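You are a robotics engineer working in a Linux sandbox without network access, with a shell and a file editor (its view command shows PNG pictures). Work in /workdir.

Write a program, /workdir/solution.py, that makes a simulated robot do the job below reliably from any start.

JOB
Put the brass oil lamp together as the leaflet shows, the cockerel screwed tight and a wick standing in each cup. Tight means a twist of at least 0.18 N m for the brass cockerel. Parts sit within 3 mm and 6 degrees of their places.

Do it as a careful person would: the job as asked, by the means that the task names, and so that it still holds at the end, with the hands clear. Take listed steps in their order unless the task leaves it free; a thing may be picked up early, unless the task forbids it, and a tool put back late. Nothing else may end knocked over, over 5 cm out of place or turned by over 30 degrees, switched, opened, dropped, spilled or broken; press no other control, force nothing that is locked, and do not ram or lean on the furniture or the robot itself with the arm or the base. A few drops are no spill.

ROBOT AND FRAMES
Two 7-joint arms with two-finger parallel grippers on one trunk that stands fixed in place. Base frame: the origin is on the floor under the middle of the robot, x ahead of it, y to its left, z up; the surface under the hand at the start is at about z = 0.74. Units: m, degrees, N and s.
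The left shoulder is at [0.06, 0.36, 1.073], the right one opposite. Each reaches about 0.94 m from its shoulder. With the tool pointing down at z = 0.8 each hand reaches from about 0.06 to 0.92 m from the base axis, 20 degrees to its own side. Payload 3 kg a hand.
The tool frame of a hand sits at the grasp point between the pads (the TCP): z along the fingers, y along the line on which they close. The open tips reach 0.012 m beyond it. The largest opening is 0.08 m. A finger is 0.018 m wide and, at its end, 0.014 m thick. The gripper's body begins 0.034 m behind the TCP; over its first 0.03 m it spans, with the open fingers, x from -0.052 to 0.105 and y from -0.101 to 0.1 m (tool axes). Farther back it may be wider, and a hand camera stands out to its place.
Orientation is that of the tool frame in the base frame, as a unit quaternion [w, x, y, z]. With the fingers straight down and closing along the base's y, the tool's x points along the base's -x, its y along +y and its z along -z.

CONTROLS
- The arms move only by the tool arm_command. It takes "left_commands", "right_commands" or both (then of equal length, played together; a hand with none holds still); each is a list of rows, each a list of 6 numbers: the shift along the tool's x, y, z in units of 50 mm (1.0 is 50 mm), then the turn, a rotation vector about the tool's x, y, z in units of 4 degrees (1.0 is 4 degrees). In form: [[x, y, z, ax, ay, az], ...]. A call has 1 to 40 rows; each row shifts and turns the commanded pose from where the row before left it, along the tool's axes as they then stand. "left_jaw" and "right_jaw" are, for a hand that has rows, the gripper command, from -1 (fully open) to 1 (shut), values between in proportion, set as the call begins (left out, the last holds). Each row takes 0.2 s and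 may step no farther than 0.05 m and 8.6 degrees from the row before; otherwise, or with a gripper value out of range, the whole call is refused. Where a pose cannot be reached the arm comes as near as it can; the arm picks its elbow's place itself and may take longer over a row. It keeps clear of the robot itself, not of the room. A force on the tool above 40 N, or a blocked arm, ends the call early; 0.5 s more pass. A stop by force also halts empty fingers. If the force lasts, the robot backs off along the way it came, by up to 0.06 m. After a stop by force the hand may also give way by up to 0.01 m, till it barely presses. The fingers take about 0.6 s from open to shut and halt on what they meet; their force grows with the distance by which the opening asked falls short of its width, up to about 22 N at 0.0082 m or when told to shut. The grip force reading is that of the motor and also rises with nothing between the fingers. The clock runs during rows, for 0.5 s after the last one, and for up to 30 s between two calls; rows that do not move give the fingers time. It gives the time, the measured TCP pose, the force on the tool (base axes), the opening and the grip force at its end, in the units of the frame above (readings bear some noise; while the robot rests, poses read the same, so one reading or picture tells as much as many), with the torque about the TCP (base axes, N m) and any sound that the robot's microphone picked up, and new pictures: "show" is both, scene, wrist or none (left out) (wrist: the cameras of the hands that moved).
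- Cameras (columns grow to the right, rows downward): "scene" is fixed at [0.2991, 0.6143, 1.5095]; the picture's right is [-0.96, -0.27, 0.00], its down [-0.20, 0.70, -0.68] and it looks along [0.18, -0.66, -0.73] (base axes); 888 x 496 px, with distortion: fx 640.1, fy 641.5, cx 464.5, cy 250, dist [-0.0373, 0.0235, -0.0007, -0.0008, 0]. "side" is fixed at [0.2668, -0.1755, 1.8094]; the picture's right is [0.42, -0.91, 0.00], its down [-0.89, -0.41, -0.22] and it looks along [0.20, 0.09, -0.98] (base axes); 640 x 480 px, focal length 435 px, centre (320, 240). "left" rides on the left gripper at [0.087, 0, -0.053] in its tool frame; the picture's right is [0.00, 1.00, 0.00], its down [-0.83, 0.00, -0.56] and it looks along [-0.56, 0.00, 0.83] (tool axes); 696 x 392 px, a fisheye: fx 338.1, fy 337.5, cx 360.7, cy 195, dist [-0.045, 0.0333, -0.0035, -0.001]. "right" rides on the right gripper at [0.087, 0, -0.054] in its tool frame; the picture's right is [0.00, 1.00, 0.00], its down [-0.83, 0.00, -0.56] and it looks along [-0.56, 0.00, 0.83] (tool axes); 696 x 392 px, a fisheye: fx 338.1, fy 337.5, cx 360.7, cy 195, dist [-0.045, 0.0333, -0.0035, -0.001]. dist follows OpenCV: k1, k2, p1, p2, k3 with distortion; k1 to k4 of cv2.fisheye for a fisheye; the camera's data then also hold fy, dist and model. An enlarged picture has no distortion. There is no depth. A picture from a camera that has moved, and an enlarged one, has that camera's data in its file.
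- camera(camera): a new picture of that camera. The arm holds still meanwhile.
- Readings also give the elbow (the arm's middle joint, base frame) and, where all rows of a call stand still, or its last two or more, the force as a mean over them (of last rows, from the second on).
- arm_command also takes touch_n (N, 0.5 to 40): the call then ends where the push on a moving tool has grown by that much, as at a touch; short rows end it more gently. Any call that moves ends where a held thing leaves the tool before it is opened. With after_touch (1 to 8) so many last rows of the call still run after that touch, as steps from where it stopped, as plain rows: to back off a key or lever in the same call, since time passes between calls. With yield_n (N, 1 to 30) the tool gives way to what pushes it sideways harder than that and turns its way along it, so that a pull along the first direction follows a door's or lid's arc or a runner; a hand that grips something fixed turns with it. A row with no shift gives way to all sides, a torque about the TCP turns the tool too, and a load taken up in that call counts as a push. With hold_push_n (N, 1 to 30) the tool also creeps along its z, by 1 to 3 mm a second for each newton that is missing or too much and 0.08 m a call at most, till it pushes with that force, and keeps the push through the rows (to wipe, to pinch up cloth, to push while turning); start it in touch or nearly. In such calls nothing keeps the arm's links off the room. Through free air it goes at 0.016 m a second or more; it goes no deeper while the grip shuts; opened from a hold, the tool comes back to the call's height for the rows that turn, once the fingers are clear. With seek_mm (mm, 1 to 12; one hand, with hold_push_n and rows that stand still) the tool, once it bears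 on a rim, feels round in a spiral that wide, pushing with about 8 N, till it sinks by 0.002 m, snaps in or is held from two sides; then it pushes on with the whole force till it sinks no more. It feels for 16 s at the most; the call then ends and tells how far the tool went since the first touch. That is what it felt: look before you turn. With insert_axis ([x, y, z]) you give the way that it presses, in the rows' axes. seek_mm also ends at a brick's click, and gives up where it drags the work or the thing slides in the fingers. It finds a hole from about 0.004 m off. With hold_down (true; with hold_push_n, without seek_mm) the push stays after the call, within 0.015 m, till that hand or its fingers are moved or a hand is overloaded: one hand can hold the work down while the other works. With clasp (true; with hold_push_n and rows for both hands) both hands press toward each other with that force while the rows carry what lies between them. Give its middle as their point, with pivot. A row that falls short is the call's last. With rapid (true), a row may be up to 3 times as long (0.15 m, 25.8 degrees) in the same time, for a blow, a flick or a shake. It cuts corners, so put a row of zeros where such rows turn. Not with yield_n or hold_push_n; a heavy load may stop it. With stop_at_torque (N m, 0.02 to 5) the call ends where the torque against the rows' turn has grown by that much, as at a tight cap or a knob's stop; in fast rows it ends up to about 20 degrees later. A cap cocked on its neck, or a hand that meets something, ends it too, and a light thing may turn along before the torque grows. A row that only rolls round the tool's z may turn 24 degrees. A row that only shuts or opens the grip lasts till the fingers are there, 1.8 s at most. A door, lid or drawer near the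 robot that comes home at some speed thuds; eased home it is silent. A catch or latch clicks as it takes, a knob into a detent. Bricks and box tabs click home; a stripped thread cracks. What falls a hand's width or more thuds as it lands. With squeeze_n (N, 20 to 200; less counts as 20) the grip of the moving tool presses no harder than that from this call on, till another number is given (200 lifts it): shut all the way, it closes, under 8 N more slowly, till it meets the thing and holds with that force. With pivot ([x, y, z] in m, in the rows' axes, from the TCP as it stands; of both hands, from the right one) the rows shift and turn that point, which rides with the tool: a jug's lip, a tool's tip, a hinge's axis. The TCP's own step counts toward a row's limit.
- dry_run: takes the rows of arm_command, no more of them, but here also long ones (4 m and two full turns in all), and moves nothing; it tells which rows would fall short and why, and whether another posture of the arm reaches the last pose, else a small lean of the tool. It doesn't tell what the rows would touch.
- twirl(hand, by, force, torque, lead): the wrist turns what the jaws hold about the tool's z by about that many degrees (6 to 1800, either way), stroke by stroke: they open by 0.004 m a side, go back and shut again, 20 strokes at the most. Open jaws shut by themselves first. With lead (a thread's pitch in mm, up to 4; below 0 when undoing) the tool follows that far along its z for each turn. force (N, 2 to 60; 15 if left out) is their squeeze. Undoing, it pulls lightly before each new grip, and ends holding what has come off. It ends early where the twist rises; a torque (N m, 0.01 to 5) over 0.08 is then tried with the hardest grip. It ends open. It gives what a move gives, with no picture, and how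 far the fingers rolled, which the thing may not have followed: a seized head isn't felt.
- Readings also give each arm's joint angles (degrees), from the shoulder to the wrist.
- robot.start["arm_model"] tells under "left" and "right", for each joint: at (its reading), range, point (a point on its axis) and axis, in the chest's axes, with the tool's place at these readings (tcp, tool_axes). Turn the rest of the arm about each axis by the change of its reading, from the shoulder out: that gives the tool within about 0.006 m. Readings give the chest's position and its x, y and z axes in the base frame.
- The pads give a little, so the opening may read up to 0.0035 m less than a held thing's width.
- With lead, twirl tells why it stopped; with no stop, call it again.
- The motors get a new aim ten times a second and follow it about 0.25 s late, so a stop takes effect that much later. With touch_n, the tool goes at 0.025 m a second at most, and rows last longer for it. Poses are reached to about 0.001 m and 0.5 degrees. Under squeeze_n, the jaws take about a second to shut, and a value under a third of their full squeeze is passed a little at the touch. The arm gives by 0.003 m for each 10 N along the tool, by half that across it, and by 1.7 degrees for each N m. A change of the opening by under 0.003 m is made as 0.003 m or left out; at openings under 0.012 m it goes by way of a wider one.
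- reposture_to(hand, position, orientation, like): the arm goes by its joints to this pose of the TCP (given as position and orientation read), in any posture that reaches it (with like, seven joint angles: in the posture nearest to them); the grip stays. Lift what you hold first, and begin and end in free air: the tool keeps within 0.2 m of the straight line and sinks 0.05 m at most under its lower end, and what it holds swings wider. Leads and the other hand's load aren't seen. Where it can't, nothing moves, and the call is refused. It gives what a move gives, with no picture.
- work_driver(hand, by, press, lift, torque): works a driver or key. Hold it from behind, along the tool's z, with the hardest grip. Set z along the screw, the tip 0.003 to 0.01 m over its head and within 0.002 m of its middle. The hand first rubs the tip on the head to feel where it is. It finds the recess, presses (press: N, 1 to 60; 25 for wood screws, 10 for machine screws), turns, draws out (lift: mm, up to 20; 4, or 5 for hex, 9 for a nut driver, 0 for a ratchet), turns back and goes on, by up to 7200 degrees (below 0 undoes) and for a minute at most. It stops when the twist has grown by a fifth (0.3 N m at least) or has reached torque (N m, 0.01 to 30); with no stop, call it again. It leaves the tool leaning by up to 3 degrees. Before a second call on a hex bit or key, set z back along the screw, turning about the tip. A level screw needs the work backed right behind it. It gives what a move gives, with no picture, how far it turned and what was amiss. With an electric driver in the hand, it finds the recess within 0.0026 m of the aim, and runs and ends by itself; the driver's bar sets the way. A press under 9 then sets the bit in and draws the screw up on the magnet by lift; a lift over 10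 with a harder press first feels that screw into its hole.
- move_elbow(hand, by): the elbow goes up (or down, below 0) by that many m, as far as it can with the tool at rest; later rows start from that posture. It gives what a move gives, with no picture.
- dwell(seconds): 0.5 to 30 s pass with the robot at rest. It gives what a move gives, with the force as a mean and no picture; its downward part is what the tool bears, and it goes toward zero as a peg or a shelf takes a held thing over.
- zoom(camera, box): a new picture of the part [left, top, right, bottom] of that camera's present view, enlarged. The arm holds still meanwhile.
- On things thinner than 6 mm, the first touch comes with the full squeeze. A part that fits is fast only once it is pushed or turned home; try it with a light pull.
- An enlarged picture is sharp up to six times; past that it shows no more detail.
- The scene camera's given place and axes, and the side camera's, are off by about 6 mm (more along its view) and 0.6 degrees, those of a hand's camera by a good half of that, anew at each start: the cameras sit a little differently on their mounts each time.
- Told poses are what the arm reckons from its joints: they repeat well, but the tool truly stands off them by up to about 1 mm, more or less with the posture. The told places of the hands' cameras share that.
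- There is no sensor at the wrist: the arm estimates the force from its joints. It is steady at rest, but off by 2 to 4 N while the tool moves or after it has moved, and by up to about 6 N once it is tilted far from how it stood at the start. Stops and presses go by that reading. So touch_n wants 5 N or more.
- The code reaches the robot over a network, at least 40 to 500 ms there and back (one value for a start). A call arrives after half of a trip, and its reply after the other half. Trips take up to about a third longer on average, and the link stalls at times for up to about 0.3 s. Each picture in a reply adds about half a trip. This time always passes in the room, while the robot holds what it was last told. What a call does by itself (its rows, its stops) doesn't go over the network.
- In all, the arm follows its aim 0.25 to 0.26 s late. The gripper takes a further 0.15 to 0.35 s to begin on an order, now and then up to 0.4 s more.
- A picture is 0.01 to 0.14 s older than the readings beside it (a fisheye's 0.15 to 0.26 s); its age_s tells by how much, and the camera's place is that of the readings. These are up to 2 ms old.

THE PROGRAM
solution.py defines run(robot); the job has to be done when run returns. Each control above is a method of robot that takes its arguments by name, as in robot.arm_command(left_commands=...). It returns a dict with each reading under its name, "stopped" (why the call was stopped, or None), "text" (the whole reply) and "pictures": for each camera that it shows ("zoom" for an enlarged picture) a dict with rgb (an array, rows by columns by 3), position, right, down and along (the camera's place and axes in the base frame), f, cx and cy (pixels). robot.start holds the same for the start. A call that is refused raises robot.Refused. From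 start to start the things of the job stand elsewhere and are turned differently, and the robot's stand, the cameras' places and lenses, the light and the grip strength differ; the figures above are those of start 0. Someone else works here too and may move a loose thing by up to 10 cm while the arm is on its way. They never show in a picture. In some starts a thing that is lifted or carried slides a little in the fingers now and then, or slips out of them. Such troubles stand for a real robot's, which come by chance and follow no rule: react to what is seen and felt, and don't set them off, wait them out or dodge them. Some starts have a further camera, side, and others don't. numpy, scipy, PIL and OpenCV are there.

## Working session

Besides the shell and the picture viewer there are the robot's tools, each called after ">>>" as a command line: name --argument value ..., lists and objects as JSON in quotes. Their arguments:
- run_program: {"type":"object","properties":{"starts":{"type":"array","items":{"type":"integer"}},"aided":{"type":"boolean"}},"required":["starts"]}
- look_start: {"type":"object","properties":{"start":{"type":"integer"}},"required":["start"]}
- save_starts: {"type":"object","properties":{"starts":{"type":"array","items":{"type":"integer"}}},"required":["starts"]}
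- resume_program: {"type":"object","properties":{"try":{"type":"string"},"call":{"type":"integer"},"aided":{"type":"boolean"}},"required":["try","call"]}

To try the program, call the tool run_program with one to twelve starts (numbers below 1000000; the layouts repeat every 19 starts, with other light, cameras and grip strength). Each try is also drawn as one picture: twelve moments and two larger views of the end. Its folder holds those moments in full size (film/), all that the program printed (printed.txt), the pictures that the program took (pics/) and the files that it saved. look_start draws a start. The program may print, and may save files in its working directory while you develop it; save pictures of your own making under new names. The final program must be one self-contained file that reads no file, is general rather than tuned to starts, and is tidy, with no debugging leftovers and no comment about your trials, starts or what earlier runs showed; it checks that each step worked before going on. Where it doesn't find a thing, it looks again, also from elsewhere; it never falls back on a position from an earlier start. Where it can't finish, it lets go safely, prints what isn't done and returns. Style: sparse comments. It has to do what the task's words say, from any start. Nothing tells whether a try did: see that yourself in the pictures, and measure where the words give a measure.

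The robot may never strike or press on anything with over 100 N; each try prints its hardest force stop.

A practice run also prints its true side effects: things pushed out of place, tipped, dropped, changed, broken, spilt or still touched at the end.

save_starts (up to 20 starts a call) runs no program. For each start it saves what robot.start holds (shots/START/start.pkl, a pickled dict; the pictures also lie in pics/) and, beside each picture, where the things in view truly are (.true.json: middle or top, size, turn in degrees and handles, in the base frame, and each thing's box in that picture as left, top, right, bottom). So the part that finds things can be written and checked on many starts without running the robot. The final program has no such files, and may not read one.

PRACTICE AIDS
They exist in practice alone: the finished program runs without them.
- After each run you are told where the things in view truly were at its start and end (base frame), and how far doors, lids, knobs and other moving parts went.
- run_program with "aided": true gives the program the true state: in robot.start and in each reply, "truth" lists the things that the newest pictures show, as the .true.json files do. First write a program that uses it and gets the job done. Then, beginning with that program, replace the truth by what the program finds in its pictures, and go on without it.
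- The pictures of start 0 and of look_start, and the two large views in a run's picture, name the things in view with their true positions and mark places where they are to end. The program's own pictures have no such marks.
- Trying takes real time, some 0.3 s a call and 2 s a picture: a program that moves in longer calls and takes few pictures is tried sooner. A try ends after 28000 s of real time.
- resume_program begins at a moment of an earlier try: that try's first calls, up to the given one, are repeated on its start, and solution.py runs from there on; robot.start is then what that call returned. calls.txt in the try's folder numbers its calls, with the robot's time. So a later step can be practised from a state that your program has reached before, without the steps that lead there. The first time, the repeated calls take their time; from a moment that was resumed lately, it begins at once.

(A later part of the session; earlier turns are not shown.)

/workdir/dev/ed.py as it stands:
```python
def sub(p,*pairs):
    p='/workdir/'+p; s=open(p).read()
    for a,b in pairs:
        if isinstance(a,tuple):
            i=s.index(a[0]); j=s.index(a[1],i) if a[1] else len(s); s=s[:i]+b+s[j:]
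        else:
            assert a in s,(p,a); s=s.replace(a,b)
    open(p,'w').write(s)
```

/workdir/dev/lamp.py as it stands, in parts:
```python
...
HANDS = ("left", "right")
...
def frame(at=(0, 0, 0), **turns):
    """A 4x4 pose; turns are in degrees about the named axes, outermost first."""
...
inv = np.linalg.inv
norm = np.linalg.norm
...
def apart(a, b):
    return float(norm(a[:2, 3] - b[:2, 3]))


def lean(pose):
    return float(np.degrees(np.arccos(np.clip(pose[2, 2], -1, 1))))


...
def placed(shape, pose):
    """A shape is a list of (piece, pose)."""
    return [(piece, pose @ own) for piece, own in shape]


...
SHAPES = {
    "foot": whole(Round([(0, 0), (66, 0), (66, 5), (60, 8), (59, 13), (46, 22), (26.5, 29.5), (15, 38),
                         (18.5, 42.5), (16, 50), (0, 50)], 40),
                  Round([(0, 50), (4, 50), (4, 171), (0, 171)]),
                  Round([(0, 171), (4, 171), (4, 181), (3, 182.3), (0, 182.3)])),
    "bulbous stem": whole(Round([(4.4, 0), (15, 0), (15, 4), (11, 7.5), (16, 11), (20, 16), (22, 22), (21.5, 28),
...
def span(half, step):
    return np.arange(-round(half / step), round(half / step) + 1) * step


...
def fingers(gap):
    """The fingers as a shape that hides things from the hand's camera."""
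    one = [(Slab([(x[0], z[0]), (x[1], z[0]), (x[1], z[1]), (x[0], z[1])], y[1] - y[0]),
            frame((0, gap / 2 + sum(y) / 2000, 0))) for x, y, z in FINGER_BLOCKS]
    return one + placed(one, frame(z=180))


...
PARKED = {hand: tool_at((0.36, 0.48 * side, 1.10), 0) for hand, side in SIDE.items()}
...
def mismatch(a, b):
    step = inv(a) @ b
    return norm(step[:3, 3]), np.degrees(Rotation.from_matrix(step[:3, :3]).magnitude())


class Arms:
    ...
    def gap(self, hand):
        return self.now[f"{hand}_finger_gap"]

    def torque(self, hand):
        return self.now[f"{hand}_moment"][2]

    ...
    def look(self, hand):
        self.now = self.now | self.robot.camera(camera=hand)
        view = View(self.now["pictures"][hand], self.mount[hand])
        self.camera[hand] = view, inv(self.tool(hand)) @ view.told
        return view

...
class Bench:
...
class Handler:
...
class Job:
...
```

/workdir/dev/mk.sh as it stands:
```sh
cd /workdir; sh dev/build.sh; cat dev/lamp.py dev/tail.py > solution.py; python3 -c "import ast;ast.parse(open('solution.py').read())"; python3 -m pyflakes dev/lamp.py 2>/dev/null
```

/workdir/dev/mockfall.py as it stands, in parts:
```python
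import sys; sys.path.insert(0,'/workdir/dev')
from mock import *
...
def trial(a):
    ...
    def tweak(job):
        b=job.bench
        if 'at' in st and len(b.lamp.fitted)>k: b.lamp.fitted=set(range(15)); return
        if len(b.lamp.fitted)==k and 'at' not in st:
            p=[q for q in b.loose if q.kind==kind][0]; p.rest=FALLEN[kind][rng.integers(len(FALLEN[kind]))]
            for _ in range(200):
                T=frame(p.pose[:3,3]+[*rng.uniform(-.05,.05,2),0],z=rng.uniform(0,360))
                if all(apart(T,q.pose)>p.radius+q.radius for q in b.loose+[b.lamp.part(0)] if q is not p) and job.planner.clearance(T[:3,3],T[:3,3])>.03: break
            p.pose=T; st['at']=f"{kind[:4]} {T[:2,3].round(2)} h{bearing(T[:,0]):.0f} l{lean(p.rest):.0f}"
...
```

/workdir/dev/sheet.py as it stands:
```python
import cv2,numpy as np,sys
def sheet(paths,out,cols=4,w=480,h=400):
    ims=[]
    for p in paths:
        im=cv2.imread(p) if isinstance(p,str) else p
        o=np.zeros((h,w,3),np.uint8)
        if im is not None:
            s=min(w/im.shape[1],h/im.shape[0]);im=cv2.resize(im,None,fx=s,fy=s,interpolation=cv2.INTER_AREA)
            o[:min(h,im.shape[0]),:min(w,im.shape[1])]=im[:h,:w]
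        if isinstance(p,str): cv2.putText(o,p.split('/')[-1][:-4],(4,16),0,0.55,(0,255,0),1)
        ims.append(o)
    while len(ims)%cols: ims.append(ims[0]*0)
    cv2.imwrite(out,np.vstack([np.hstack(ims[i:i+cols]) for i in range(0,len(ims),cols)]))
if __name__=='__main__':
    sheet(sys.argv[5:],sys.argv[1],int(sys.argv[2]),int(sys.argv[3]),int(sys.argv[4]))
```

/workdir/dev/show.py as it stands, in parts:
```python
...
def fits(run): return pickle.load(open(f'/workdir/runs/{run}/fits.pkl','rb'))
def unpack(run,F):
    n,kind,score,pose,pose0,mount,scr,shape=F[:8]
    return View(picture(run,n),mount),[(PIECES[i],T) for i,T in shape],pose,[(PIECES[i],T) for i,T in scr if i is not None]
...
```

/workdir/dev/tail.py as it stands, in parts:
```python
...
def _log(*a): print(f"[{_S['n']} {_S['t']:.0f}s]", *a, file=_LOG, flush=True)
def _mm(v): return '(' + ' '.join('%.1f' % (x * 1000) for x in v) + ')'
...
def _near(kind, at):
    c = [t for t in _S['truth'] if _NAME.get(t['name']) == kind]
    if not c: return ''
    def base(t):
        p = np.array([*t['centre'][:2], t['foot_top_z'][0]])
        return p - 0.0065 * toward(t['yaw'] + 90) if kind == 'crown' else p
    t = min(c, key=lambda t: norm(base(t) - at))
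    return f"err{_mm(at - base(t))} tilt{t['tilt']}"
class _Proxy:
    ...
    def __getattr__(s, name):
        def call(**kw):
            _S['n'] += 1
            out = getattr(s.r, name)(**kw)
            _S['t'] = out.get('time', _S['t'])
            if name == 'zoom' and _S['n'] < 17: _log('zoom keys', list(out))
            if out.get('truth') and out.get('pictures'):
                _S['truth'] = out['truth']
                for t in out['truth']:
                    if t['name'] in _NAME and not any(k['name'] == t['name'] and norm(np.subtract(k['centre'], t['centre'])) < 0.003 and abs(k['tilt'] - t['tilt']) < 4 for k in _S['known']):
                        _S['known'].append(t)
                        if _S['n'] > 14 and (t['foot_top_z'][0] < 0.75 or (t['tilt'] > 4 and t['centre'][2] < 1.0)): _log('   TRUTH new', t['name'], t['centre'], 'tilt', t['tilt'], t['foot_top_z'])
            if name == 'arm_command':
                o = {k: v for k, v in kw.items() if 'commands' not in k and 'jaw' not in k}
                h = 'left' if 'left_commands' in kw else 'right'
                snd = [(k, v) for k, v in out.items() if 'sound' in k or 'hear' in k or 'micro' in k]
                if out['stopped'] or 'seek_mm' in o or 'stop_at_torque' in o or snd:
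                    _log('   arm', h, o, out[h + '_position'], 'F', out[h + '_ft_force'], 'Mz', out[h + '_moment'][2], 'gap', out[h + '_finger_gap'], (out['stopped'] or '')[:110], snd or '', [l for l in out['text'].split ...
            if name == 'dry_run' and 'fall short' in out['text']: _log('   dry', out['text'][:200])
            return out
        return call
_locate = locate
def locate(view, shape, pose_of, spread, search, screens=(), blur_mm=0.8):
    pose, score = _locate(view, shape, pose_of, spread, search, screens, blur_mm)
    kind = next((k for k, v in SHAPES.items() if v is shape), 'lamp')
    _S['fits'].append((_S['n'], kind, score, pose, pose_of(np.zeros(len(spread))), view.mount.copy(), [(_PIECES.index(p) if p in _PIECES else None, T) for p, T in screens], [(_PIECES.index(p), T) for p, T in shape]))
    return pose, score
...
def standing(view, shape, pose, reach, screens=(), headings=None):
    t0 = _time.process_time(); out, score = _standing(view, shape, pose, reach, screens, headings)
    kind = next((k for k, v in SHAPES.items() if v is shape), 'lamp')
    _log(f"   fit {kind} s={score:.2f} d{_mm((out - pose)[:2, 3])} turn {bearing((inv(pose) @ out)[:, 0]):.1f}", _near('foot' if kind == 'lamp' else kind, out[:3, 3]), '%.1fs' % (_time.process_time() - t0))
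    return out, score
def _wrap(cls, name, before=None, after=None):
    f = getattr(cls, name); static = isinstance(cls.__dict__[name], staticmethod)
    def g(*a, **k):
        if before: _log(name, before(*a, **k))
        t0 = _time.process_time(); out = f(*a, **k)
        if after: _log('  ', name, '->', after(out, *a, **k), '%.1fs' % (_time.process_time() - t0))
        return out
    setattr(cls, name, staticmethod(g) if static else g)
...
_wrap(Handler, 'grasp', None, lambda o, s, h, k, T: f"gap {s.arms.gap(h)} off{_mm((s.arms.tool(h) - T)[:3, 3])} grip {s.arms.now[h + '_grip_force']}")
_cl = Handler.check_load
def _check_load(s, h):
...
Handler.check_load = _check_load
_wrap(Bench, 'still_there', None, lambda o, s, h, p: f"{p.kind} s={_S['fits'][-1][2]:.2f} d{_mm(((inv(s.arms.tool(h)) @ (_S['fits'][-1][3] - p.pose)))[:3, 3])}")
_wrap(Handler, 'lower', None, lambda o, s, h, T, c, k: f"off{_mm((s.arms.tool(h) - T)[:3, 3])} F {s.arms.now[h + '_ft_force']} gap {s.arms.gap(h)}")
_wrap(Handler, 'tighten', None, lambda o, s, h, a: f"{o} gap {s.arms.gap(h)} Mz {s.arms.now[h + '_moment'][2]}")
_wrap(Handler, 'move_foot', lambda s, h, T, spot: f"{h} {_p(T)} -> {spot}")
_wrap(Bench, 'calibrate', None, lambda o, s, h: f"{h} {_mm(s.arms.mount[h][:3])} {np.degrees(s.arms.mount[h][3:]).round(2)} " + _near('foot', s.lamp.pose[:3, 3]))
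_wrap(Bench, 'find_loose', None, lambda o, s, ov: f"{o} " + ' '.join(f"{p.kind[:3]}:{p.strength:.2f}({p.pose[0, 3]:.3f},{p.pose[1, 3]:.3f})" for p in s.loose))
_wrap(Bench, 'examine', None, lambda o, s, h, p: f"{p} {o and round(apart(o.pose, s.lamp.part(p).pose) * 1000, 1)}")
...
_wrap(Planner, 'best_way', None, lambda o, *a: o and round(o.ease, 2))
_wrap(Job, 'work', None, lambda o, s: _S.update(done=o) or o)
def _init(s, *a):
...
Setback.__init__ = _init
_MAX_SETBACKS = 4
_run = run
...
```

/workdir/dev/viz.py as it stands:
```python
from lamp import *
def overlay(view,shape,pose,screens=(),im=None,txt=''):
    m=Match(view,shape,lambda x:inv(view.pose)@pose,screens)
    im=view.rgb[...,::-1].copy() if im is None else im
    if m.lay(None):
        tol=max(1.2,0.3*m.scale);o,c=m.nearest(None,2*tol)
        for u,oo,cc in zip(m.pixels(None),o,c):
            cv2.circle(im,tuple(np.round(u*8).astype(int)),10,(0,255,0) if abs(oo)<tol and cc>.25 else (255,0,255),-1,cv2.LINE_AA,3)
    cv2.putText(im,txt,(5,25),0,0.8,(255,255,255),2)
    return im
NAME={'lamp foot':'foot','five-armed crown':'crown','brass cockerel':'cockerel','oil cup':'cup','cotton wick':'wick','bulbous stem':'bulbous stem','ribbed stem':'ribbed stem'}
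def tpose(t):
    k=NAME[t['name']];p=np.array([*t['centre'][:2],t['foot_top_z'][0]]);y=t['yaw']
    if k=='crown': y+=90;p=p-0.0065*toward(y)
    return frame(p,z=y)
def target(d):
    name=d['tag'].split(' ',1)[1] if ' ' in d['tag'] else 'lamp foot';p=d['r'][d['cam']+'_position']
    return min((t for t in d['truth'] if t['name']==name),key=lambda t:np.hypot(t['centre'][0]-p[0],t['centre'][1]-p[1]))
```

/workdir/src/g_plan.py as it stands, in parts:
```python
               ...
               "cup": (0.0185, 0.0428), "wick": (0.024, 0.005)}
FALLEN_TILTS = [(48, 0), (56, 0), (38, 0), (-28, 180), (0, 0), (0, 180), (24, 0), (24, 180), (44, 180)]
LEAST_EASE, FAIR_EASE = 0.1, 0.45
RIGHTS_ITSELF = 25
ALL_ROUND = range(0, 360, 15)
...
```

```bash
cd /workdir; python3 - <<'E'
import sys; sys.path.insert(0,'/workdir/dev')
from ed import sub
sub('src/g_plan.py',('RIGHTS_ITSELF = 25','RIGHTS_ITSELF = 28'),('(48, 0), (56, 0), (38, 0), (-28, 180)','(48, 0), (-28, 180), (56, 0), (38, 0)'))
sub('dev/mockfall.py',("if 'at' in st and len(b.lamp.fitted)>k:","if 'at' in st and len(b.lamp.fitted)>k and not any(p.fallen for p in b.loose):"))
sub('dev/tail.py',
("            if name == 'zoom' and _S['n'] < 17: _log('zoom keys', list(out))\n","            if name == 'move_elbow': _log('   elbow', kw['hand'], out[kw['hand'] + '_elbow'], out['stopped'] or '')\n"),
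("if out['stopped'] or 'seek_mm' in o or 'stop_at_torque' in o or snd:","if 'insert_axis' in o: del o['insert_axis']\n                if out['stopped'] or 'seek_mm' in o or 'stop_at_torque' in o or snd:"),
("(out['stopped'] or '')[:110]","(out['stopped'] or '').split('): ')[-1][:40]"),
("    kind = next((k for k, v in SHAPES.items() if v is shape), 'lamp')\n    _S","    kind = _kind(shape)\n    _S"),
("    kind = next((k for k, v in SHAPES.items() if v is shape), 'lamp')\n    _log","    kind = _kind(shape)\n    _log"),
("_locate = locate\n","def _kind(shape): return next((k for k, v in SHAPES.items() if len(v) == len(shape) and v[0][0] is shape[0][0]), 'lamp')\n_locate = locate\n"),
("""f"   fit {kind} s=""","""f"   fit {kind}{'' if lean(shape[0][1]) < 1 else '/%.0f' % lean(shape[0][1])} s="""),
(("_cl = Handler.check_load","_wrap(Bench, 'still_there'"),
'''_cl = Handler.sight_load
def _sight_load(s, h):
    l = s.arms.loads[h]; p0 = l.pose.copy(); n = len(_S['fits']); o = _cl(s, h); T = s.arms.tool(h)
    _log('   load', l.kind, o, f"took d{_mm((l.pose - p0)[:3, 3])} sw {mismatch(l.pose, p0)[1]:.1f} {_near(l.kind, (T @ l.pose)[:3, 3])}", *[f"| s={F[2]:.2f} d{_mm((inv(T) @ F[3] - p0)[:3, 3])} sw {mismatch(inv(T) @ F[3], p0)[1]:.1f}" for F in _S['fits'][n:]])
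    return o
Handler.sight_load = _sight_load
_tu = Handler.turn
def _turn(s, h, axis, deg, per, **o):
    out = _tu(s, h, axis, deg, per, **o)
    if not o: _S.setdefault('steps', []).append('%.2f/%.1f' % (s.arms.torque(h), s.arms.gap(h) * 1000))
    return out
Handler.turn = _turn
_ts = Bench.take_stock
def _take_stock(s):
    _ts(s)
    if not _S.get('dumped'): _S['dumped'] = 1; _pickle.dump((s.lamp.pose, [(p.kind, p.pose) for p in s.loose], vars(s.planner.room)), open('state.pkl', 'wb'))
Bench.take_stock = _take_stock
_in = Job.inspect
def _inspect(s):
    o = _in(s)
    if o:
        h = max(HANDS, key=lambda h: apart(s.arms.tool(h), PARKED[h])); s.arms.look(h); T = [t for t in _S['truth'] if t['name'] in _NAME]
        c = np.array(next((t['centre'] for t in T if t['name'] == 'brass cockerel'), [0, 0, 0])); f = np.array(next((t['centre'] for t in T if t['name'] == 'lamp foot'), s.bench.lamp.pose[:3, 3]))
        cups = [t for t in T if t['name'] == 'oil cup']; wicks = [t for t in T if t['name'] == 'cotton wick']
        _log('END', *[f"{t['name'][-4:]} z{t['foot_top_z'][0]} t{t['tilt']}" for t in T if t not in cups + wicks],
             '| cups', *[f"r{norm((t['centre'] - f)[:2]) * 1000:.0f} z{t['foot_top_z'][0]} t{t['tilt']}," for t in cups],
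             '| wicks', *[f"d{min([norm(np.subtract(t['centre'], k['centre'])[:2]) for k in cups] or [0]) * 1000:.1f} z{t['foot_top_z'][0]} t{t['tilt']}," for t in wicks])
    return o
Job.inspect = _inspect
'''),
("lambda o, s, h, T, c, k:","lambda o, s, h, T, *a, **k:"),
('''lambda o, s, h, a: f"{o} gap {s.arms.gap(h)} Mz {s.arms.now[h + '_moment'][2]}")''','''lambda o, s, h, a, k: f"{o} slack {k:.2f} " + ' '.join(_S.pop('steps')))'''),
("{p.kind[:3]}:{p.strength:.2f}","{p.kind[:3]}{'/%.0f' % lean(p.rest) if p.fallen else ''}:{p.strength:.2f}"),
("_wrap(Job, 'work', None, lambda o, s: _S.update(done=o) or o)","_wrap(Job, 'build', None, lambda o, s: _S.update(done=o) or o)"),
("_MAX_SETBACKS = 4","_MAX_SETBACKS = 5"),
)
E
sh dev/mk.sh; python3 - <<'E'
import sys; sys.path.insert(0,'/workdir/dev')
from show import *
import show,time
FF=fits('011_start15'); F=[F for F in FF if F[0]==59][0]
view,shape,pose,scr=unpack('011_start15',F); pose0=F[4]
tool=scr[0][1]@inv(fingers(.0272)[0][1]); held=inv(tool)@pose0; t=time.time()
P,s=locate(view, shape, lambda x: tool @ frame(x[:2:-1], z=x[0], y=x[1], x=x[2]) @ held,[8] * 3 + [0.005] * 3, [span(15, 3)] * 3 + [np.arange(0, 0.012, 0.003)], scr, 1.5)
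print(s,time.time()-t,(inv(tool)@P-held)[:3,3],Rotation.from_matrix((inv(tool)@P@inv(held))[:3,:3]).as_euler('ZYX',degrees=True))
E
```

```text
Traceback (most recent call last):
  File "<stdin>", line 6, in <module>
IndexError: list index out of range
```

```bash
cd /workdir; python3 - <<'E'
import sys; sys.path.insert(0,'/workdir/dev')
from show import *
import show,time
FF=fits('011_start15'); F=[F for F in FF if F[0]==59][0]
view,shape,pose,_=unpack('011_start15',F); pose0=F[4]
tool=F[6][0][1]@inv(fingers(.0272)[0][1]); scr=placed(fingers(.0272),tool); held=inv(tool)@pose0; t=time.time()
P,s=locate(view, shape, lambda x: tool @ frame(x[:2:-1], z=x[0], y=x[1], x=x[2]) @ held,[8] * 3 + [0.005] * 3, [span(15, 3)] * 3 + [np.arange(0, 0.012, 0.003)], scr, 1.5)
print(s,time.time()-t,(inv(tool)@P-held)[:3,3],Rotation.from_matrix((inv(tool)@P@inv(held))[:3,:3]).as_euler('ZYX',degrees=True))
E
```

```text
0.6823992918947472 0.3601400852203369 [-7.08024869e-05  4.68324780e-04 -5.05363788e-04] [-5.10178753 -0.14999644 -0.24903714]
```

>>> run_program --starts '[6,8,10,11,12,16,17,18,7,9,13,15]' --aided true

```text
start 6: the program ran to its end; ended at 814 s after 482 calls; force stops 0; side effects: none; picture: runs/013_start6/film.png
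truly, at the start (base frame, m): lamp foot middle [0.556, 0.042, 0.831], turned 92.0 degrees; bulbous stem middle [0.416, 0.197, 0.768], turned -128.0 degrees; five-armed crown middle [0.642, 0.279, 0.751], turned -4.0 degrees; ribbed stem middle [0.402, -0.101, 0.761], turned 62.0 degrees; oil cup middle [0.594, -0.083, 0.751], turned 58.0 degrees; cotton wick middle [0.709, -0.083, 0.757], turned -72.0 degrees; oil cup middle [0.632, 0.154, 0.751], turned 89.0 degrees; cotton wick middle [0.347, -0.276, 0.757], turned -101.0 degrees; oil cup middle [0.419, -0.253, 0.751], turned -116.0 degrees; cotton wick middle [0.704, -0.252, 0.757], turned 70.0 degrees; oil cup middle [0.507, -0.158, 0.751], turned 156.0 degrees; cotton wick middle [0.653, -0.119, 0.757], turned -20.0 degrees; oil cup middle [0.631, -0.213, 0.751], turned 63.0 degrees; cotton wick middle [0.719, 0.109, 0.757], turned 135.0 degrees; brass cockerel middle [0.359, 0.32, 0.774], turned 69.0 degrees; pittu tube middle [0.635, 0.43, 0.802], turned 90.0 degrees
truly, at the end (base frame, m): lamp foot middle [0.556, 0.043, 0.831], turned 92.0 degrees; bulbous stem middle [0.556, 0.042, 0.818], turned -131.0 degrees; five-armed crown middle [0.557, 0.049, 0.857], turned -6.0 degrees; ribbed stem middle [0.556, 0.043, 0.889], turned 90.0 degrees; oil cup middle [0.512, -0.005, 0.856], turned -29.0 degrees; cotton wick middle [0.513, -0.005, 0.873], turned -68.0 degrees; oil cup middle [0.564, 0.109, 0.856], turned 98.0 degrees; cotton wick middle [0.565, 0.108, 0.873], turned -63.0 degrees; oil cup middle [0.496, 0.07, 0.856], turned -44.0 degrees; cotton wick middle [0.588, -0.013, 0.873], turned -126.0 degrees; oil cup middle [0.621, 0.056, 0.856], turned 17.0 degrees; cotton wick middle [0.495, 0.07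, 0.873], turned -47.0 degrees; oil cup middle [0.589, -0.014, 0.856], turned -164.0 degrees; cotton wick middle [0.62, 0.056, 0.873], turned 133.0 degrees; brass cockerel middle [0.556, 0.042, 0.944], turned 113.0 degrees; oil cake middle [0.468, -0.461, 0.762], turned -90.0 degrees
Setback: the cup has moved.
DONE 482 calls 813.8 s

start 8: the program ran to its end; ended at 904 s after 573 calls; force stops 0; side effects: lamp wick1 is still touched; picture: runs/013_start8/film.png
truly, at the start (base frame, m): lamp foot middle [0.682, -0.021, 0.831], turned 6.0 degrees; bulbous stem middle [0.476, 0.209, 0.768], turned 32.0 degrees; five-armed crown middle [0.667, 0.198, 0.751], turned 34.0 degrees; ribbed stem middle [0.461, -0.054, 0.761], turned -97.0 degrees; oil cup middle [0.532, -0.092, 0.751], turned 60.0 degrees; cotton wick middle [0.631, -0.125, 0.757], turned -83.0 degrees; oil cup middle [0.631, -0.185, 0.751], turned 110.0 degrees; cotton wick middle [0.708, -0.319, 0.757], turned -7.0 degrees; oil cup middle [0.431, 0.1, 0.751], turned -153.0 degrees; cotton wick middle [0.554, -0.34, 0.757], turned 177.0 degrees; oil cup middle [0.546, -0.013, 0.751], turned 174.0 degrees; cotton wick middle [0.687, -0.139, 0.757], turned 76.0 degrees; oil cup middle [0.785, -0.222, 0.751], turned -168.0 degrees; cotton wick middle [0.398, -0.314, 0.757], turned 42.0 degrees; brass cockerel middle [0.414, 0.322, 0.774], turned 18.0 degrees; pittu tube middle [0.685, 0.38, 0.802], turned 90.0 degrees
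truly, at the end (base frame, m): lamp foot middle [0.682, -0.021, 0.831], turned 6.0 degrees; bulbous stem middle [0.682, -0.021, 0.818], turned 21.0 degrees; five-armed crown middle [0.68, -0.015, 0.857], turned 18.0 degrees; ribbed stem middle [0.682, -0.021, 0.889], turned -75.0 degrees; oil cup middle [0.735, 0.017, 0.856], turned -39.0 degrees; cotton wick middle [0.617, -0.02, 0.873], turned -82.0 degrees; oil cup middle [0.662, -0.084, 0.856], turned 137.0 degrees; cotton wick middle [0.662, 0.042, 0.889], turned 86.0 degrees; oil cup middle [0.735, -0.06, 0.856], turned -99.0 degrees; cotton wick middle [0.554, -0.34, 0.757], turned 177.0 degrees; oil cup middle [0.662, 0.041, 0.857], turned 149.0 degrees; cotton wick middle [0.662, -0.083, 0.873], turned 90.0 degrees; oil cup middle [0.616, -0.021, 0.856], turned 162.0 degrees; cotton wick middle [0.668, 0.031, 0.873], turned 59.0 degrees; brass cockerel middle [0.682, -0.02, 0.944], turned -42.0 degrees; leaflet middle [0.905, 0.069, 0.873], turned -90.0 degrees
Setback: the wick does not go down.
Setback: the wick has moved.
Setback: the wick does not go down.
Setback: the wick does not go down.
Setback: the wick does not go down.
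^^^^^^^^^^^^^^^^^^^^^^^^^^^^
SystemError: too many setbacks

FAILED 573 calls 904.3 s

start 10: the program ran to its end; ended at 736 s after 452 calls; force stops 0; side effects: none; picture: runs/013_start10/film.png
truly, at the start (base frame, m): lamp foot middle [0.637, 0.024, 0.831], turned 87.0 degrees; bulbous stem middle [0.497, -0.093, 0.768], turned 149.0 degrees; five-armed crown middle [0.673, 0.238, 0.751], turned -27.0 degrees; ribbed stem middle [0.532, 0.238, 0.761], turned -150.0 degrees; oil cup middle [0.506, -0.25, 0.751], turned -150.0 degrees; cotton wick middle [0.773, -0.156, 0.757], turned -160.0 degrees; oil cup middle [0.446, 0.069, 0.751], turned -62.0 degrees; cotton wick middle [0.495, -0.182, 0.757], turned -115.0 degrees; oil cup middle [0.833, 0.007, 0.751], turned 4.0 degrees; cotton wick middle [0.516, 0.006, 0.757], turned -164.0 degrees; oil cup middle [0.839, -0.075, 0.751], turned 144.0 degrees; cotton wick middle [0.798, 0.06, 0.757], turned 44.0 degrees; oil cup middle [0.623, -0.095, 0.751], turned 160.0 degrees; cotton wick middle [0.563, -0.212, 0.757], turned -98.0 degrees; brass cockerel middle [0.472, 0.378, 0.774], turned 156.0 degrees; biscuit middle [0.609, -0.389, 0.756], turned -90.0 degrees
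truly, at the end (base frame, m): lamp foot middle [0.601, 0.029, 0.831], turned 87.0 degrees; bulbous stem middle [0.601, 0.029, 0.818], turned 161.0 degrees; five-armed crown middle [0.601, 0.035, 0.857], turned -6.0 degrees; ribbed stem middle [0.601, 0.028, 0.889], turned -169.0 degrees; oil cup middle [0.666, 0.042, 0.856], turned 147.0 degrees; cotton wick middle [0.633, -0.029, 0.873], turned -85.0 degrees; oil cup middle [0.608, 0.094, 0.856], turned -98.0 degrees; cotton wick middle [0.608, 0.093, 0.873], turned 179.0 degrees; oil cup middle [0.54, 0.056, 0.856], turned 24.0 degrees; cotton wick middle [0.666, 0.042, 0.873], turned 73.0 degrees; oil cup middle [0.556, -0.021, 0.856], turned 162.0 degrees; cotton wick middle [0.539, 0.057, 0.873], turned 90.0 degrees; oil cup middle [0.633, -0.029, 0.856], turned -154.0 degrees; cotton wick middle [0.557, -0.02, 0.873], turned -35.0 degrees; brass cockerel middle [0.601, 0.029, 0.944], turned 140.0 degrees; red box left front ear middle [0.507, -0.563, 0.741], turned to -0.0 degrees (shut 90.0, open 0.0)
truly, parts that move: red box left front ear turns from 90 (shut) to 0 (open) degrees: -0 at the start, -0 to -0 on the way, -0 at the end
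DONE 452 calls 735.7 s

start 11: the program ran to its end; ended at 895 s after 570 calls; force stops 0; side effects: none; picture: runs/013_start11/film.png
truly, at the start (base frame, m): lamp foot middle [0.639, 0.124, 0.831], turned 88.0 degrees; bulbous stem middle [0.572, -0.013, 0.768], turned -17.0 degrees; five-armed crown middle [0.606, 0.32, 0.751], turned -167.0 degrees; ribbed stem middle [0.481, 0.188, 0.761], turned -163.0 degrees; oil cup middle [0.701, -0.016, 0.751], turned -167.0 degrees; cotton wick middle [0.704, -0.186, 0.757], turned -64.0 degrees; oil cup middle [0.513, 0.085, 0.751], turned 67.0 degrees; cotton wick middle [0.441, -0.009, 0.757], turned -96.0 degrees; oil cup middle [0.772, -0.167, 0.751], turned -104.0 degrees; cotton wick middle [0.681, -0.069, 0.757], turned 162.0 degrees; oil cup middle [0.778, 0.044, 0.751], turned -168.0 degrees; cotton wick middle [0.62, -0.22, 0.757], turned 0.0 degrees; oil cup middle [0.606, -0.118, 0.751], turned -65.0 degrees; cotton wick middle [0.806, -0.071, 0.757], turned 13.0 degrees; brass cockerel middle [0.764, 0.168, 0.774], turned 82.0 degrees; biscuit middle [0.609, -0.339, 0.756], turned -90.0 degrees
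truly, at the end (base frame, m): lamp foot middle [0.652, 0.114, 0.831], turned 43.0 degrees; bulbous stem middle [0.652, 0.114, 0.818], turned -52.0 degrees; five-armed crown middle [0.645, 0.114, 0.857], turned 92.0 degrees; ribbed stem middle [0.651, 0.114, 0.889], turned 142.0 degrees; oil cup middle [0.634, 0.051, 0.856], turned -168.0 degrees; cotton wick middle [0.634, 0.05, 0.873], turned 42.0 degrees; oil cup middle [0.704, 0.155, 0.856], turned -45.0 degrees; cotton wick middle [0.705, 0.156, 0.873], turned -178.0 degrees; oil cup middle [0.586, 0.112, 0.856], turned -87.0 degrees; cotton wick middle [0.586, 0.113, 0.873], turned 105.0 degrees; oil cup middle [0.63, 0.176, 0.856], turned 159.0 degrees; cotton wick middle [0.63, 0.176, 0.873], turned 12.0 degrees; oil cup middle [0.707, 0.078, 0.856], turned -9.0 degrees; cotton wick middle [0.706, 0.078, 0.873], turned 73.0 degrees; brass cockerel middle [0.652, 0.114, 0.944], turned 94.0 degrees; red box left front ear middle [0.507, -0.513, 0.741], turned to -0.0 degrees (shut 90.0, open 0.0)
truly, parts that move: red box left front ear turns from 90 (shut) to 0 (open) degrees: -0 at the start, -0 to -0 on the way, -0 at the end
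Setback: the crown has moved.
Setback: stopped in row 4 (left hand): the held thing left the tool; the commanded pose is now the measured one.
Setback: the fingers lost the cockerel.
Setback: stopped in row 6 (left hand): the held thing left the tool; the commanded pose is now the measured one.
DONE 570 calls 894.9 s

start 12: the program ran to its end; ended at 873 s after 445 calls; force stops 0; side effects: none; picture: runs/013_start12/film.png
truly, at the start (base frame, m): lamp foot middle [0.575, -0.02, 0.831], turned 18.0 degrees; bulbous stem middle [0.402, 0.171, 0.768], turned -91.0 degrees; five-armed crown middle [0.622, 0.235, 0.751], turned -96.0 degrees; ribbed stem middle [0.503, 0.232, 0.761], turned -125.0 degrees; oil cup middle [0.432, 0.078, 0.751], turned -123.0 degrees; cotton wick middle [0.674, -0.332, 0.757], turned -136.0 degrees; oil cup middle [0.408, -0.06, 0.751], turned -10.0 degrees; cotton wick middle [0.409, -0.114, 0.757], turned 116.0 degrees; oil cup middle [0.703, 0.035, 0.751], turned -16.0 degrees; cotton wick middle [0.727, -0.221, 0.757], turned -118.0 degrees; oil cup middle [0.483, -0.298, 0.751], turned 79.0 degrees; cotton wick middle [0.674, -0.136, 0.757], turned -140.0 degrees; oil cup middle [0.659, -0.194, 0.751], turned 122.0 degrees; cotton wick middle [0.715, -0.102, 0.757], turned 107.0 degrees; brass cockerel middle [0.465, 0.169, 0.774], turned 50.0 degrees; biscuit middle [0.559, -0.439, 0.756], turned -90.0 degrees
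truly, at the end (base frame, m): lamp foot middle [0.575, -0.021, 0.831], turned 18.0 degrees; bulbous stem middle [0.575, -0.021, 0.818], turned -91.0 degrees; five-armed crown middle [0.578, -0.015, 0.857], turned -30.0 degrees; ribbed stem middle [0.574, -0.021, 0.889], turned 131.0 degrees; oil cup middle [0.515, -0.047, 0.856], turned -144.0 degrees; cotton wick middle [0.53, 0.028, 0.873], turned -136.0 degrees; oil cup middle [0.582, -0.085, 0.856], turned 26.0 degrees; cotton wick middle [0.609, 0.038, 0.873], turned 56.0 degrees; oil cup middle [0.531, 0.028, 0.856], turned 71.0 degrees; cotton wick middle [0.581, -0.086, 0.873], turned -69.0 degrees; oil cup middle [0.608, 0.037, 0.856], turned 49.0 degrees; cotton wick middle [0.515, -0.047, 0.873], turned -174.0 degrees; oil cup middle [0.639, -0.034, 0.856], turned -115.0 degrees; cotton wick middle [0.639, -0.035, 0.873], turned 154.0 degrees; brass cockerel middle [0.575, -0.021, 0.944], turned 132.0 degrees; oil cake middle [0.518, -0.511, 0.762], turned -90.0 degrees
Setback: the wick has moved.
DONE 445 calls 872.8 s

start 16: the program ran to its end; ended at 674 s after 409 calls; force stops 0; side effects: none; picture: runs/013_start16/film.png
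truly, at the start (base frame, m): lamp foot middle [0.506, 0.011, 0.831], turned 177.0 degrees; bulbous stem middle [0.385, 0.158, 0.768], turned -117.0 degrees; five-armed crown middle [0.666, 0.244, 0.751], turned 97.0 degrees; ribbed stem middle [0.357, 0.052, 0.761], turned -13.0 degrees; oil cup middle [0.459, -0.269, 0.751], turned -158.0 degrees; cotton wick middle [0.36, -0.099, 0.757], turned 177.0 degrees; oil cup middle [0.389, -0.017, 0.751], turned -157.0 degrees; cotton wick middle [0.338, -0.304, 0.757], turned -4.0 degrees; oil cup middle [0.389, -0.171, 0.751], turned 108.0 degrees; cotton wick middle [0.627, -0.306, 0.757], turned -24.0 degrees; oil cup middle [0.365, -0.247, 0.751], turned -58.0 degrees; cotton wick middle [0.665, 0.021, 0.757], turned 49.0 degrees; oil cup middle [0.574, -0.198, 0.751], turned 145.0 degrees; cotton wick middle [0.565, -0.266, 0.757], turned -155.0 degrees; brass cockerel middle [0.383, 0.247, 0.774], turned 39.0 degrees; pittu tube middle [0.635, 0.38, 0.802], turned 90.0 degrees
truly, at the end (base frame, m): lamp foot middle [0.507, 0.011, 0.831], turned 177.0 degrees; bulbous stem middle [0.507, 0.011, 0.818], turned -129.0 degrees; five-armed crown middle [0.502, 0.015, 0.857], turned 54.0 degrees; ribbed stem middle [0.507, 0.011, 0.889], turned -57.0 degrees; oil cup middle [0.527, 0.073, 0.856], turned -176.0 degrees; cotton wick middle [0.454, -0.028, 0.873], turned 107.0 degrees; oil cup middle [0.453, -0.028, 0.856], turned -164.0 degrees; cotton wick middle [0.528, 0.074, 0.873], turned -24.0 degrees; oil cup middle [0.527, -0.052, 0.856], turned 125.0 degrees; cotton wick middle [0.527, -0.053, 0.873], turned 98.0 degrees; oil cup middle [0.454, 0.05, 0.856], turned -4.0 degrees; cotton wick middle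 [0.572, 0.011, 0.873], turned -12.0 degrees; oil cup middle [0.572, 0.011, 0.856], turned -79.0 degrees; cotton wick middle [0.454, 0.049, 0.873], turned -160.0 degrees; brass cockerel middle [0.507, 0.011, 0.944], turned 108.0 degrees; oil cake middle [0.468, -0.511, 0.762], turned -90.0 degrees
DONE 409 calls 673.5 s

start 17: the program ran to its end; ended at 1254 s after 610 calls; force stops 0; side effects: none; picture: runs/013_start17/film.png
truly, at the start (base frame, m): lamp foot middle [0.58, -0.07, 0.831], turned 176.0 degrees; bulbous stem middle [0.481, 0.054, 0.768], turned 142.0 degrees; five-armed crown middle [0.66, 0.131, 0.751], turned -10.0 degrees; ribbed stem middle [0.52, 0.246, 0.761], turned 20.0 degrees; oil cup middle [0.762, -0.155, 0.751], turned -90.0 degrees; cotton wick middle [0.462, -0.161, 0.757], turned -42.0 degrees; oil cup middle [0.426, -0.326, 0.751], turned 5.0 degrees; cotton wick middle [0.711, -0.073, 0.757], turned -23.0 degrees; oil cup middle [0.45, -0.048, 0.751], turned 34.0 degrees; cotton wick middle [0.397, -0.228, 0.757], turned -64.0 degrees; oil cup middle [0.54, -0.366, 0.751], turned -53.0 degrees; cotton wick middle [0.546, -0.178, 0.757], turned -152.0 degrees; oil cup middle [0.623, -0.329, 0.751], turned -144.0 degrees; cotton wick middle [0.69, -0.146, 0.757], turned 52.0 degrees; brass cockerel middle [0.496, 0.19, 0.774], turned -150.0 degrees; sieve disc middle [0.505, 0.33, 0.752], turned 90.0 degrees
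truly, at the end (base frame, m): lamp foot middle [0.579, -0.07, 0.831], turned 175.0 degrees; bulbous stem middle [0.58, -0.069, 0.818], turned 136.0 degrees; five-armed crown middle [0.585, -0.07, 0.857], turned -90.0 degrees; ribbed stem middle [0.579, -0.069, 0.889], turned -115.0 degrees; oil cup middle [0.644, -0.07, 0.856], turned 166.0 degrees; cotton wick middle [0.64, -0.074, 0.873], turned -142.0 degrees; oil cup middle [0.526, -0.031, 0.856], turned 59.0 degrees; cotton wick middle [0.527, -0.109, 0.873], turned -56.0 degrees; oil cup middle [0.6, -0.007, 0.856], turned -29.0 degrees; cotton wick middle [0.6, -0.007, 0.873], turned -51.0 degrees; oil cup middle [0.526, -0.109, 0.856], turned 43.0 degrees; cotton wick middle [0.6, -0.133, 0.873], turned -105.0 degrees; oil cup middle [0.6, -0.133, 0.856], turned 8.0 degrees; cotton wick middle [0.527, -0.032, 0.873], turned 153.0 degrees; brass cockerel middle [0.579, -0.07, 0.944], turned 124.0 degrees; sieve disc middle [0.505, 0.5, 0.752], turned 90.0 degrees
Setback: the bulbous stem has moved.
Setback: stopped in row 4 (left hand): the held thing left the tool; the commanded pose is now the measured one.
Setback: stopped in row 4 (left hand): the held thing left the tool; the commanded pose is now the measured one.
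Setback: the wick does not go down.
Setback: no hand can bring the wick to its place.
^^^^^^^^^^^^^^^^^^^^^^^^^^^^
SystemError: too many setbacks

FAILED 610 calls 1253.5 s

start 18: the program ran to its end; ended at 683 s after 420 calls; force stops 0; side effects: none; picture: runs/013_start18/film.png
truly, at the start (base frame, m): lamp foot middle [0.643, 0.06, 0.831], turned 90.0 degrees; bulbous stem middle [0.571, 0.335, 0.768], turned -128.0 degrees; five-armed crown middle [0.764, 0.254, 0.751], turned -153.0 degrees; ribbed stem middle [0.512, 0.176, 0.761], turned 108.0 degrees; oil cup middle [0.764, -0.06, 0.751], turned -9.0 degrees; cotton wick middle [0.516, -0.254, 0.757], turned -55.0 degrees; oil cup middle [0.447, 0.13, 0.751], turned 26.0 degrees; cotton wick middle [0.765, 0.123, 0.757], turned -146.0 degrees; oil cup middle [0.465, -0.017, 0.751], turned -52.0 degrees; cotton wick middle [0.53, -0.172, 0.757], turned 80.0 degrees; oil cup middle [0.534, 0.084, 0.751], turned -2.0 degrees; cotton wick middle [0.726, -0.175, 0.757], turned 45.0 degrees; oil cup middle [0.606, -0.197, 0.751], turned 80.0 degrees; cotton wick middle [0.558, -0.051, 0.757], turned 89.0 degrees; brass cockerel middle [0.459, 0.289, 0.774], turned 49.0 degrees; biscuit middle [0.609, -0.389, 0.756], turned -90.0 degrees
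truly, at the end (base frame, m): lamp foot middle [0.642, 0.06, 0.831], turned 89.0 degrees; bulbous stem middle [0.643, 0.061, 0.818], turned -150.0 degrees; five-armed crown middle [0.647, 0.056, 0.857], turned -138.0 degrees; ribbed stem middle [0.642, 0.061, 0.889], turned 102.0 degrees; oil cup middle [0.609, 0.003, 0.856], turned -40.0 degrees; cotton wick middle [0.636, 0.127, 0.873], turned -50.0 degrees; oil cup middle [0.687, 0.011, 0.856], turned 83.0 degrees; cotton wick middle [0.703, 0.086, 0.873], turned -168.0 degrees; oil cup middle [0.578, 0.075, 0.856], turned 7.0 degrees; cotton wick middle [0.579, 0.074, 0.873], turned 144.0 degrees; oil cup middle [0.636, 0.127, 0.856], turned -71.0 degrees; cotton wick middle [0.687, 0.011, 0.873], turned 132.0 degrees; oil cup middle [0.703, 0.087, 0.856], turned -50.0 degrees; cotton wick middle [0.609, 0.002, 0.873], turned 88.0 degrees; brass cockerel middle [0.643, 0.06, 0.944], turned 135.0 degrees; red box left front ear middle [0.507, -0.563, 0.741], turned to -0.0 degrees (shut 90.0, open 0.0)
truly, parts that move: red box left front ear turns from 90 (shut) to 0 (open) degrees: -0 at the start, -0 to -0 on the way, -0 at the end
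Setback: the cup has moved.
DONE 420 calls 682.8 s

start 7: the program ran to its end; ended at 1081 s after 634 calls; force stops 0; side effects: lamp wick1 is still touched; picture: runs/013_start7/film.png
truly, at the start (base frame, m): lamp foot middle [0.662, -0.006, 0.831], turned 95.0 degrees; bulbous stem middle [0.569, -0.159, 0.768], turned -127.0 degrees; five-armed crown middle [0.685, 0.219, 0.751], turned 164.0 degrees; ribbed stem middle [0.541, -0.086, 0.761], turned 81.0 degrees; oil cup middle [0.803, -0.034, 0.751], turned -177.0 degrees; cotton wick middle [0.685, -0.214, 0.757], turned -88.0 degrees; oil cup middle [0.697, -0.136, 0.751], turned 169.0 degrees; cotton wick middle [0.54, -0.03, 0.757], turned 119.0 degrees; oil cup middle [0.781, 0.071, 0.751], turned -143.0 degrees; cotton wick middle [0.753, -0.125, 0.757], turned -15.0 degrees; oil cup middle [0.457, -0.29, 0.751], turned -114.0 degrees; cotton wick middle [0.447, -0.125, 0.757], turned -84.0 degrees; oil cup middle [0.715, -0.299, 0.751], turned 150.0 degrees; cotton wick middle [0.438, -0.175, 0.757], turned 112.0 degrees; brass cockerel middle [0.448, -0.022, 0.774], turned -35.0 degrees; pittu tube middle [0.735, 0.38, 0.802], turned 90.0 degrees
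truly, at the end (base frame, m): lamp foot middle [0.631, -0.032, 0.831], turned 94.0 degrees; bulbous stem middle [0.632, -0.032, 0.818], turned -105.0 degrees; five-armed crown middle [0.63, -0.026, 0.857], turned 17.0 degrees; ribbed stem middle [0.632, -0.032, 0.889], turned -3.0 degrees; oil cup middle [0.612, 0.031, 0.856], turned 111.0 degrees; cotton wick middle [0.612, -0.093, 0.873], turned -59.0 degrees; oil cup middle [0.684, -0.071, 0.856], turned 178.0 degrees; cotton wick middle [0.567, -0.032, 0.891], turned 28.0 degrees; oil cup middle [0.566, -0.032, 0.856], turned -54.0 degrees; cotton wick middle [0.753, -0.125, 0.757], turned -15.0 degrees; oil cup middle [0.686, 0.006, 0.856], turned -153.0 degrees; cotton wick middle [0.685, -0.071, 0.873], turned 33.0 degrees; oil cup middle [0.611, -0.095, 0.856], turned -94.0 degrees; cotton wick middle [0.578, -0.03, 0.874], turned -176.0 degrees; brass cockerel middle [0.631, -0.032, 0.944], turned -41.0 degrees; sieve disc middle [0.555, 0.465, 0.752], turned 90.0 degrees
Setback: the cup has moved.
Setback: the foot did not get to its place.
Setback: the foot did not get to its place.
Setback: the wick does not go down.
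Setback: the wick does not go down.
^^^^^^^^^^^^^^^^^^^^^^^^^^^^
SystemError: too many setbacks

FAILED 634 calls 1081.1 s

start 9: the program ran to its end; ended at 308 s after 188 calls; force stops 0; side effects: none; picture: runs/013_start9/film.png
truly, at the start (base frame, m): lamp foot middle [0.752, 0.021, 0.831], turned 170.0 degrees; bulbous stem middle [0.665, 0.156, 0.768], turned -8.0 degrees; five-armed crown middle [0.765, 0.306, 0.751], turned -179.0 degrees; ribbed stem middle [0.495, 0.28, 0.761], turned 159.0 degrees; oil cup middle [0.63, 0.239, 0.751], turned -172.0 degrees; cotton wick middle [0.693, -0.102, 0.757], turned -173.0 degrees; oil cup middle [0.783, -0.111, 0.751], turned 149.0 degrees; cotton wick middle [0.539, -0.047, 0.757], turned 167.0 degrees; oil cup middle [0.474, 0.156, 0.751], turned -49.0 degrees; cotton wick middle [0.751, -0.196, 0.757], turned -131.0 degrees; oil cup middle [0.469, 0.067, 0.751], turned -114.0 degrees; cotton wick middle [0.76, 0.194, 0.757], turned 47.0 degrees; oil cup middle [0.511, -0.116, 0.751], turned 169.0 degrees; cotton wick middle [0.572, -0.21, 0.757], turned 93.0 degrees; brass cockerel middle [0.638, 0.338, 0.774], turned 0.0 degrees; biscuit middle [0.609, -0.339, 0.756], turned -90.0 degrees
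truly, at the end (base frame, m): lamp foot middle [0.66, 0.03, 0.831], turned 170.0 degrees; bulbous stem middle [0.66, 0.03, 0.818], turned -11.0 degrees; five-armed crown middle [0.849, 0.329, 0.751], turned -180.0 degrees; ribbed stem middle [0.495, 0.28, 0.761], turned 159.0 degrees; oil cup middle [0.63, 0.239, 0.751], turned -172.0 degrees; cotton wick middle [0.693, -0.102, 0.757], turned -173.0 degrees; oil cup middle [0.45, -0.03, 0.751], turned 179.0 degrees; cotton wick middle [0.539, -0.047, 0.757], turned 167.0 degrees; oil cup middle [0.474, 0.156, 0.751], turned -49.0 degrees; cotton wick middle [0.751, -0.196, 0.757], turned -131.0 degrees; oil cup middle [0.469, 0.067, 0.751], turned -114.0 degrees; cotton wick middle [0.76, 0.194, 0.757], turned 47.0 degrees; oil cup middle [0.511, -0.116, 0.751], turned 169.0 degrees; cotton wick middle [0.572, -0.21, 0.757], turned 93.0 degrees; brass cockerel middle [0.638, 0.338, 0.774], turned 0.0 degrees; red box left front ear middle [0.507, -0.513, 0.741], turned to -0.0 degrees (shut 90.0, open 0.0)
truly, parts that move: red box left front ear turns from 90 (shut) to 0 (open) degrees: -0 at the start, -0 to -0 on the way, -0 at the end
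Setback: the crown has moved.
Setback: no hand can bring the crown to its place.
Setback: no hand can bring the crown to its place.
Setback: no hand can bring the crown to its place.
Setback: no hand can bring the crown to its place.
^^^^^^^^^^^^^^^^^^^^^^^^^^^^
SystemError: too many setbacks

FAILED 188 calls 307.9 s

start 13: the program ran to its end; ended at 962 s after 599 calls; force stops 0; side effects: none; picture: runs/013_start13/film.png
truly, at the start (base frame, m): lamp foot middle [0.628, -0.046, 0.831], turned 100.0 degrees; bulbous stem middle [0.5, 0.113, 0.768], turned -1.0 degrees; five-armed crown middle [0.674, 0.19, 0.751], turned 85.0 degrees; ribbed stem middle [0.495, 0.223, 0.761], turned 117.0 degrees; oil cup middle [0.476, -0.186, 0.751], turned 99.0 degrees; cotton wick middle [0.763, -0.156, 0.757], turned 70.0 degrees; oil cup middle [0.406, -0.253, 0.751], turned -15.0 degrees; cotton wick middle [0.563, -0.362, 0.757], turned -23.0 degrees; oil cup middle [0.484, -0.004, 0.751], turned 147.0 degrees; cotton wick middle [0.468, -0.278, 0.757], turned 135.0 degrees; oil cup middle [0.767, -0.099, 0.751], turned -84.0 degrees; cotton wick middle [0.636, -0.312, 0.757], turned -39.0 degrees; oil cup middle [0.624, -0.186, 0.751], turned -30.0 degrees; cotton wick middle [0.438, -0.372, 0.757], turned 99.0 degrees; brass cockerel middle [0.396, 0.072, 0.774], turned -119.0 degrees; pittu tube middle [0.685, 0.33, 0.802], turned 90.0 degrees
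truly, at the end (base frame, m): lamp foot middle [0.63, -0.031, 0.831], turned 98.0 degrees; bulbous stem middle [0.63, -0.031, 0.818], turned -11.0 degrees; five-armed crown middle [0.628, -0.025, 0.857], turned 18.0 degrees; ribbed stem middle [0.63, -0.031, 0.889], turned 93.0 degrees; oil cup middle [0.565, -0.03, 0.856], turned -171.0 degrees; cotton wick middle [0.683, -0.069, 0.873], turned 155.0 degrees; oil cup middle [0.611, 0.032, 0.856], turned -12.0 degrees; cotton wick middle [0.683, 0.006, 0.873], turned 10.0 degrees; oil cup middle [0.683, 0.007, 0.856], turned 63.0 degrees; cotton wick middle [0.612, 0.028, 0.873], turned 156.0 degrees; oil cup middle [0.61, -0.093, 0.856], turned -57.0 degrees; cotton wick middle [0.565, -0.03, 0.873], turned -10.0 degrees; oil cup middle [0.683, -0.07, 0.856], turned 69.0 degrees; cotton wick middle [0.609, -0.092, 0.873], turned 125.0 degrees; brass cockerel middle [0.63, -0.031, 0.944], turned -46.0 degrees; sieve disc middle [0.505, 0.5, 0.752], turned 90.0 degrees
Setback: the foot did not get to its place.
Setback: the wick does not go down.
Setback: the wick does not go down.
Setback: no hand can bring the wick to its place.
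Setback: no hand can bring the wick to its place.
^^^^^^^^^^^^^^^^^^^^^^^^^^^^
SystemError: too many setbacks

FAILED 599 calls 962.3 s

start 15: the program ran to its end; ended at 761 s after 473 calls; force stops 0; side effects: none; picture: runs/013_start15/film.png
truly, at the start (base frame, m): lamp foot middle [0.603, 0.151, 0.831], turned 93.0 degrees; bulbous stem middle [0.451, 0.135, 0.768], turned 25.0 degrees; five-armed crown middle [0.785, 0.235, 0.751], turned -96.0 degrees; ribbed stem middle [0.565, 0.263, 0.761], turned -34.0 degrees; oil cup middle [0.56, -0.293, 0.751], turned -109.0 degrees; cotton wick middle [0.505, 0.059, 0.757], turned 112.0 degrees; oil cup middle [0.452, -0.076, 0.751], turned 35.0 degrees; cotton wick middle [0.581, -0.165, 0.757], turned 83.0 degrees; oil cup middle [0.49, -0.155, 0.751], turned 47.0 degrees; cotton wick middle [0.917, -0.217, 0.757], turned 179.0 degrees; oil cup middle [0.792, -0.007, 0.751], turned -95.0 degrees; cotton wick middle [0.771, -0.121, 0.757], turned 56.0 degrees; oil cup middle [0.671, -0.191, 0.751], turned 18.0 degrees; cotton wick middle [0.881, -0.233, 0.757], turned 85.0 degrees; brass cockerel middle [0.591, -0.056, 0.774], turned -124.0 degrees; pittu tube middle [0.735, 0.38, 0.802], turned 90.0 degrees
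truly, at the end (base frame, m): lamp foot middle [0.601, 0.151, 0.831], turned 91.0 degrees; bulbous stem middle [0.601, 0.152, 0.818], turned 34.0 degrees; five-armed crown middle [0.598, 0.146, 0.857], turned 148.0 degrees; ribbed stem middle [0.601, 0.152, 0.889], turned -11.0 degrees; oil cup middle [0.596, 0.217, 0.856], turned -135.0 degrees; cotton wick middle [0.596, 0.217, 0.873], turned 26.0 degrees; oil cup middle [0.537, 0.167, 0.856], turned 93.0 degrees; cotton wick middle [0.662, 0.177, 0.873], turned 0.0 degrees; oil cup middle [0.662, 0.176, 0.856], turned -36.0 degrees; cotton wick middle [0.642, 0.101, 0.873], turned -107.0 degrees; oil cup middle [0.566, 0.095, 0.856], turned -67.0 degrees; cotton wick middle [0.537, 0.167, 0.873], turned -2.0 degrees; oil cup middle [0.643, 0.101, 0.856], turned 104.0 degrees; cotton wick middle [0.566, 0.096, 0.873], turned 137.0 degrees; brass cockerel middle [0.601, 0.151, 0.944], turned -27.0 degrees; oil cake middle [0.568, -0.511, 0.762], turned -90.0 degrees
Setback: the wick does not go down.
DONE 473 calls 761.1 s
```

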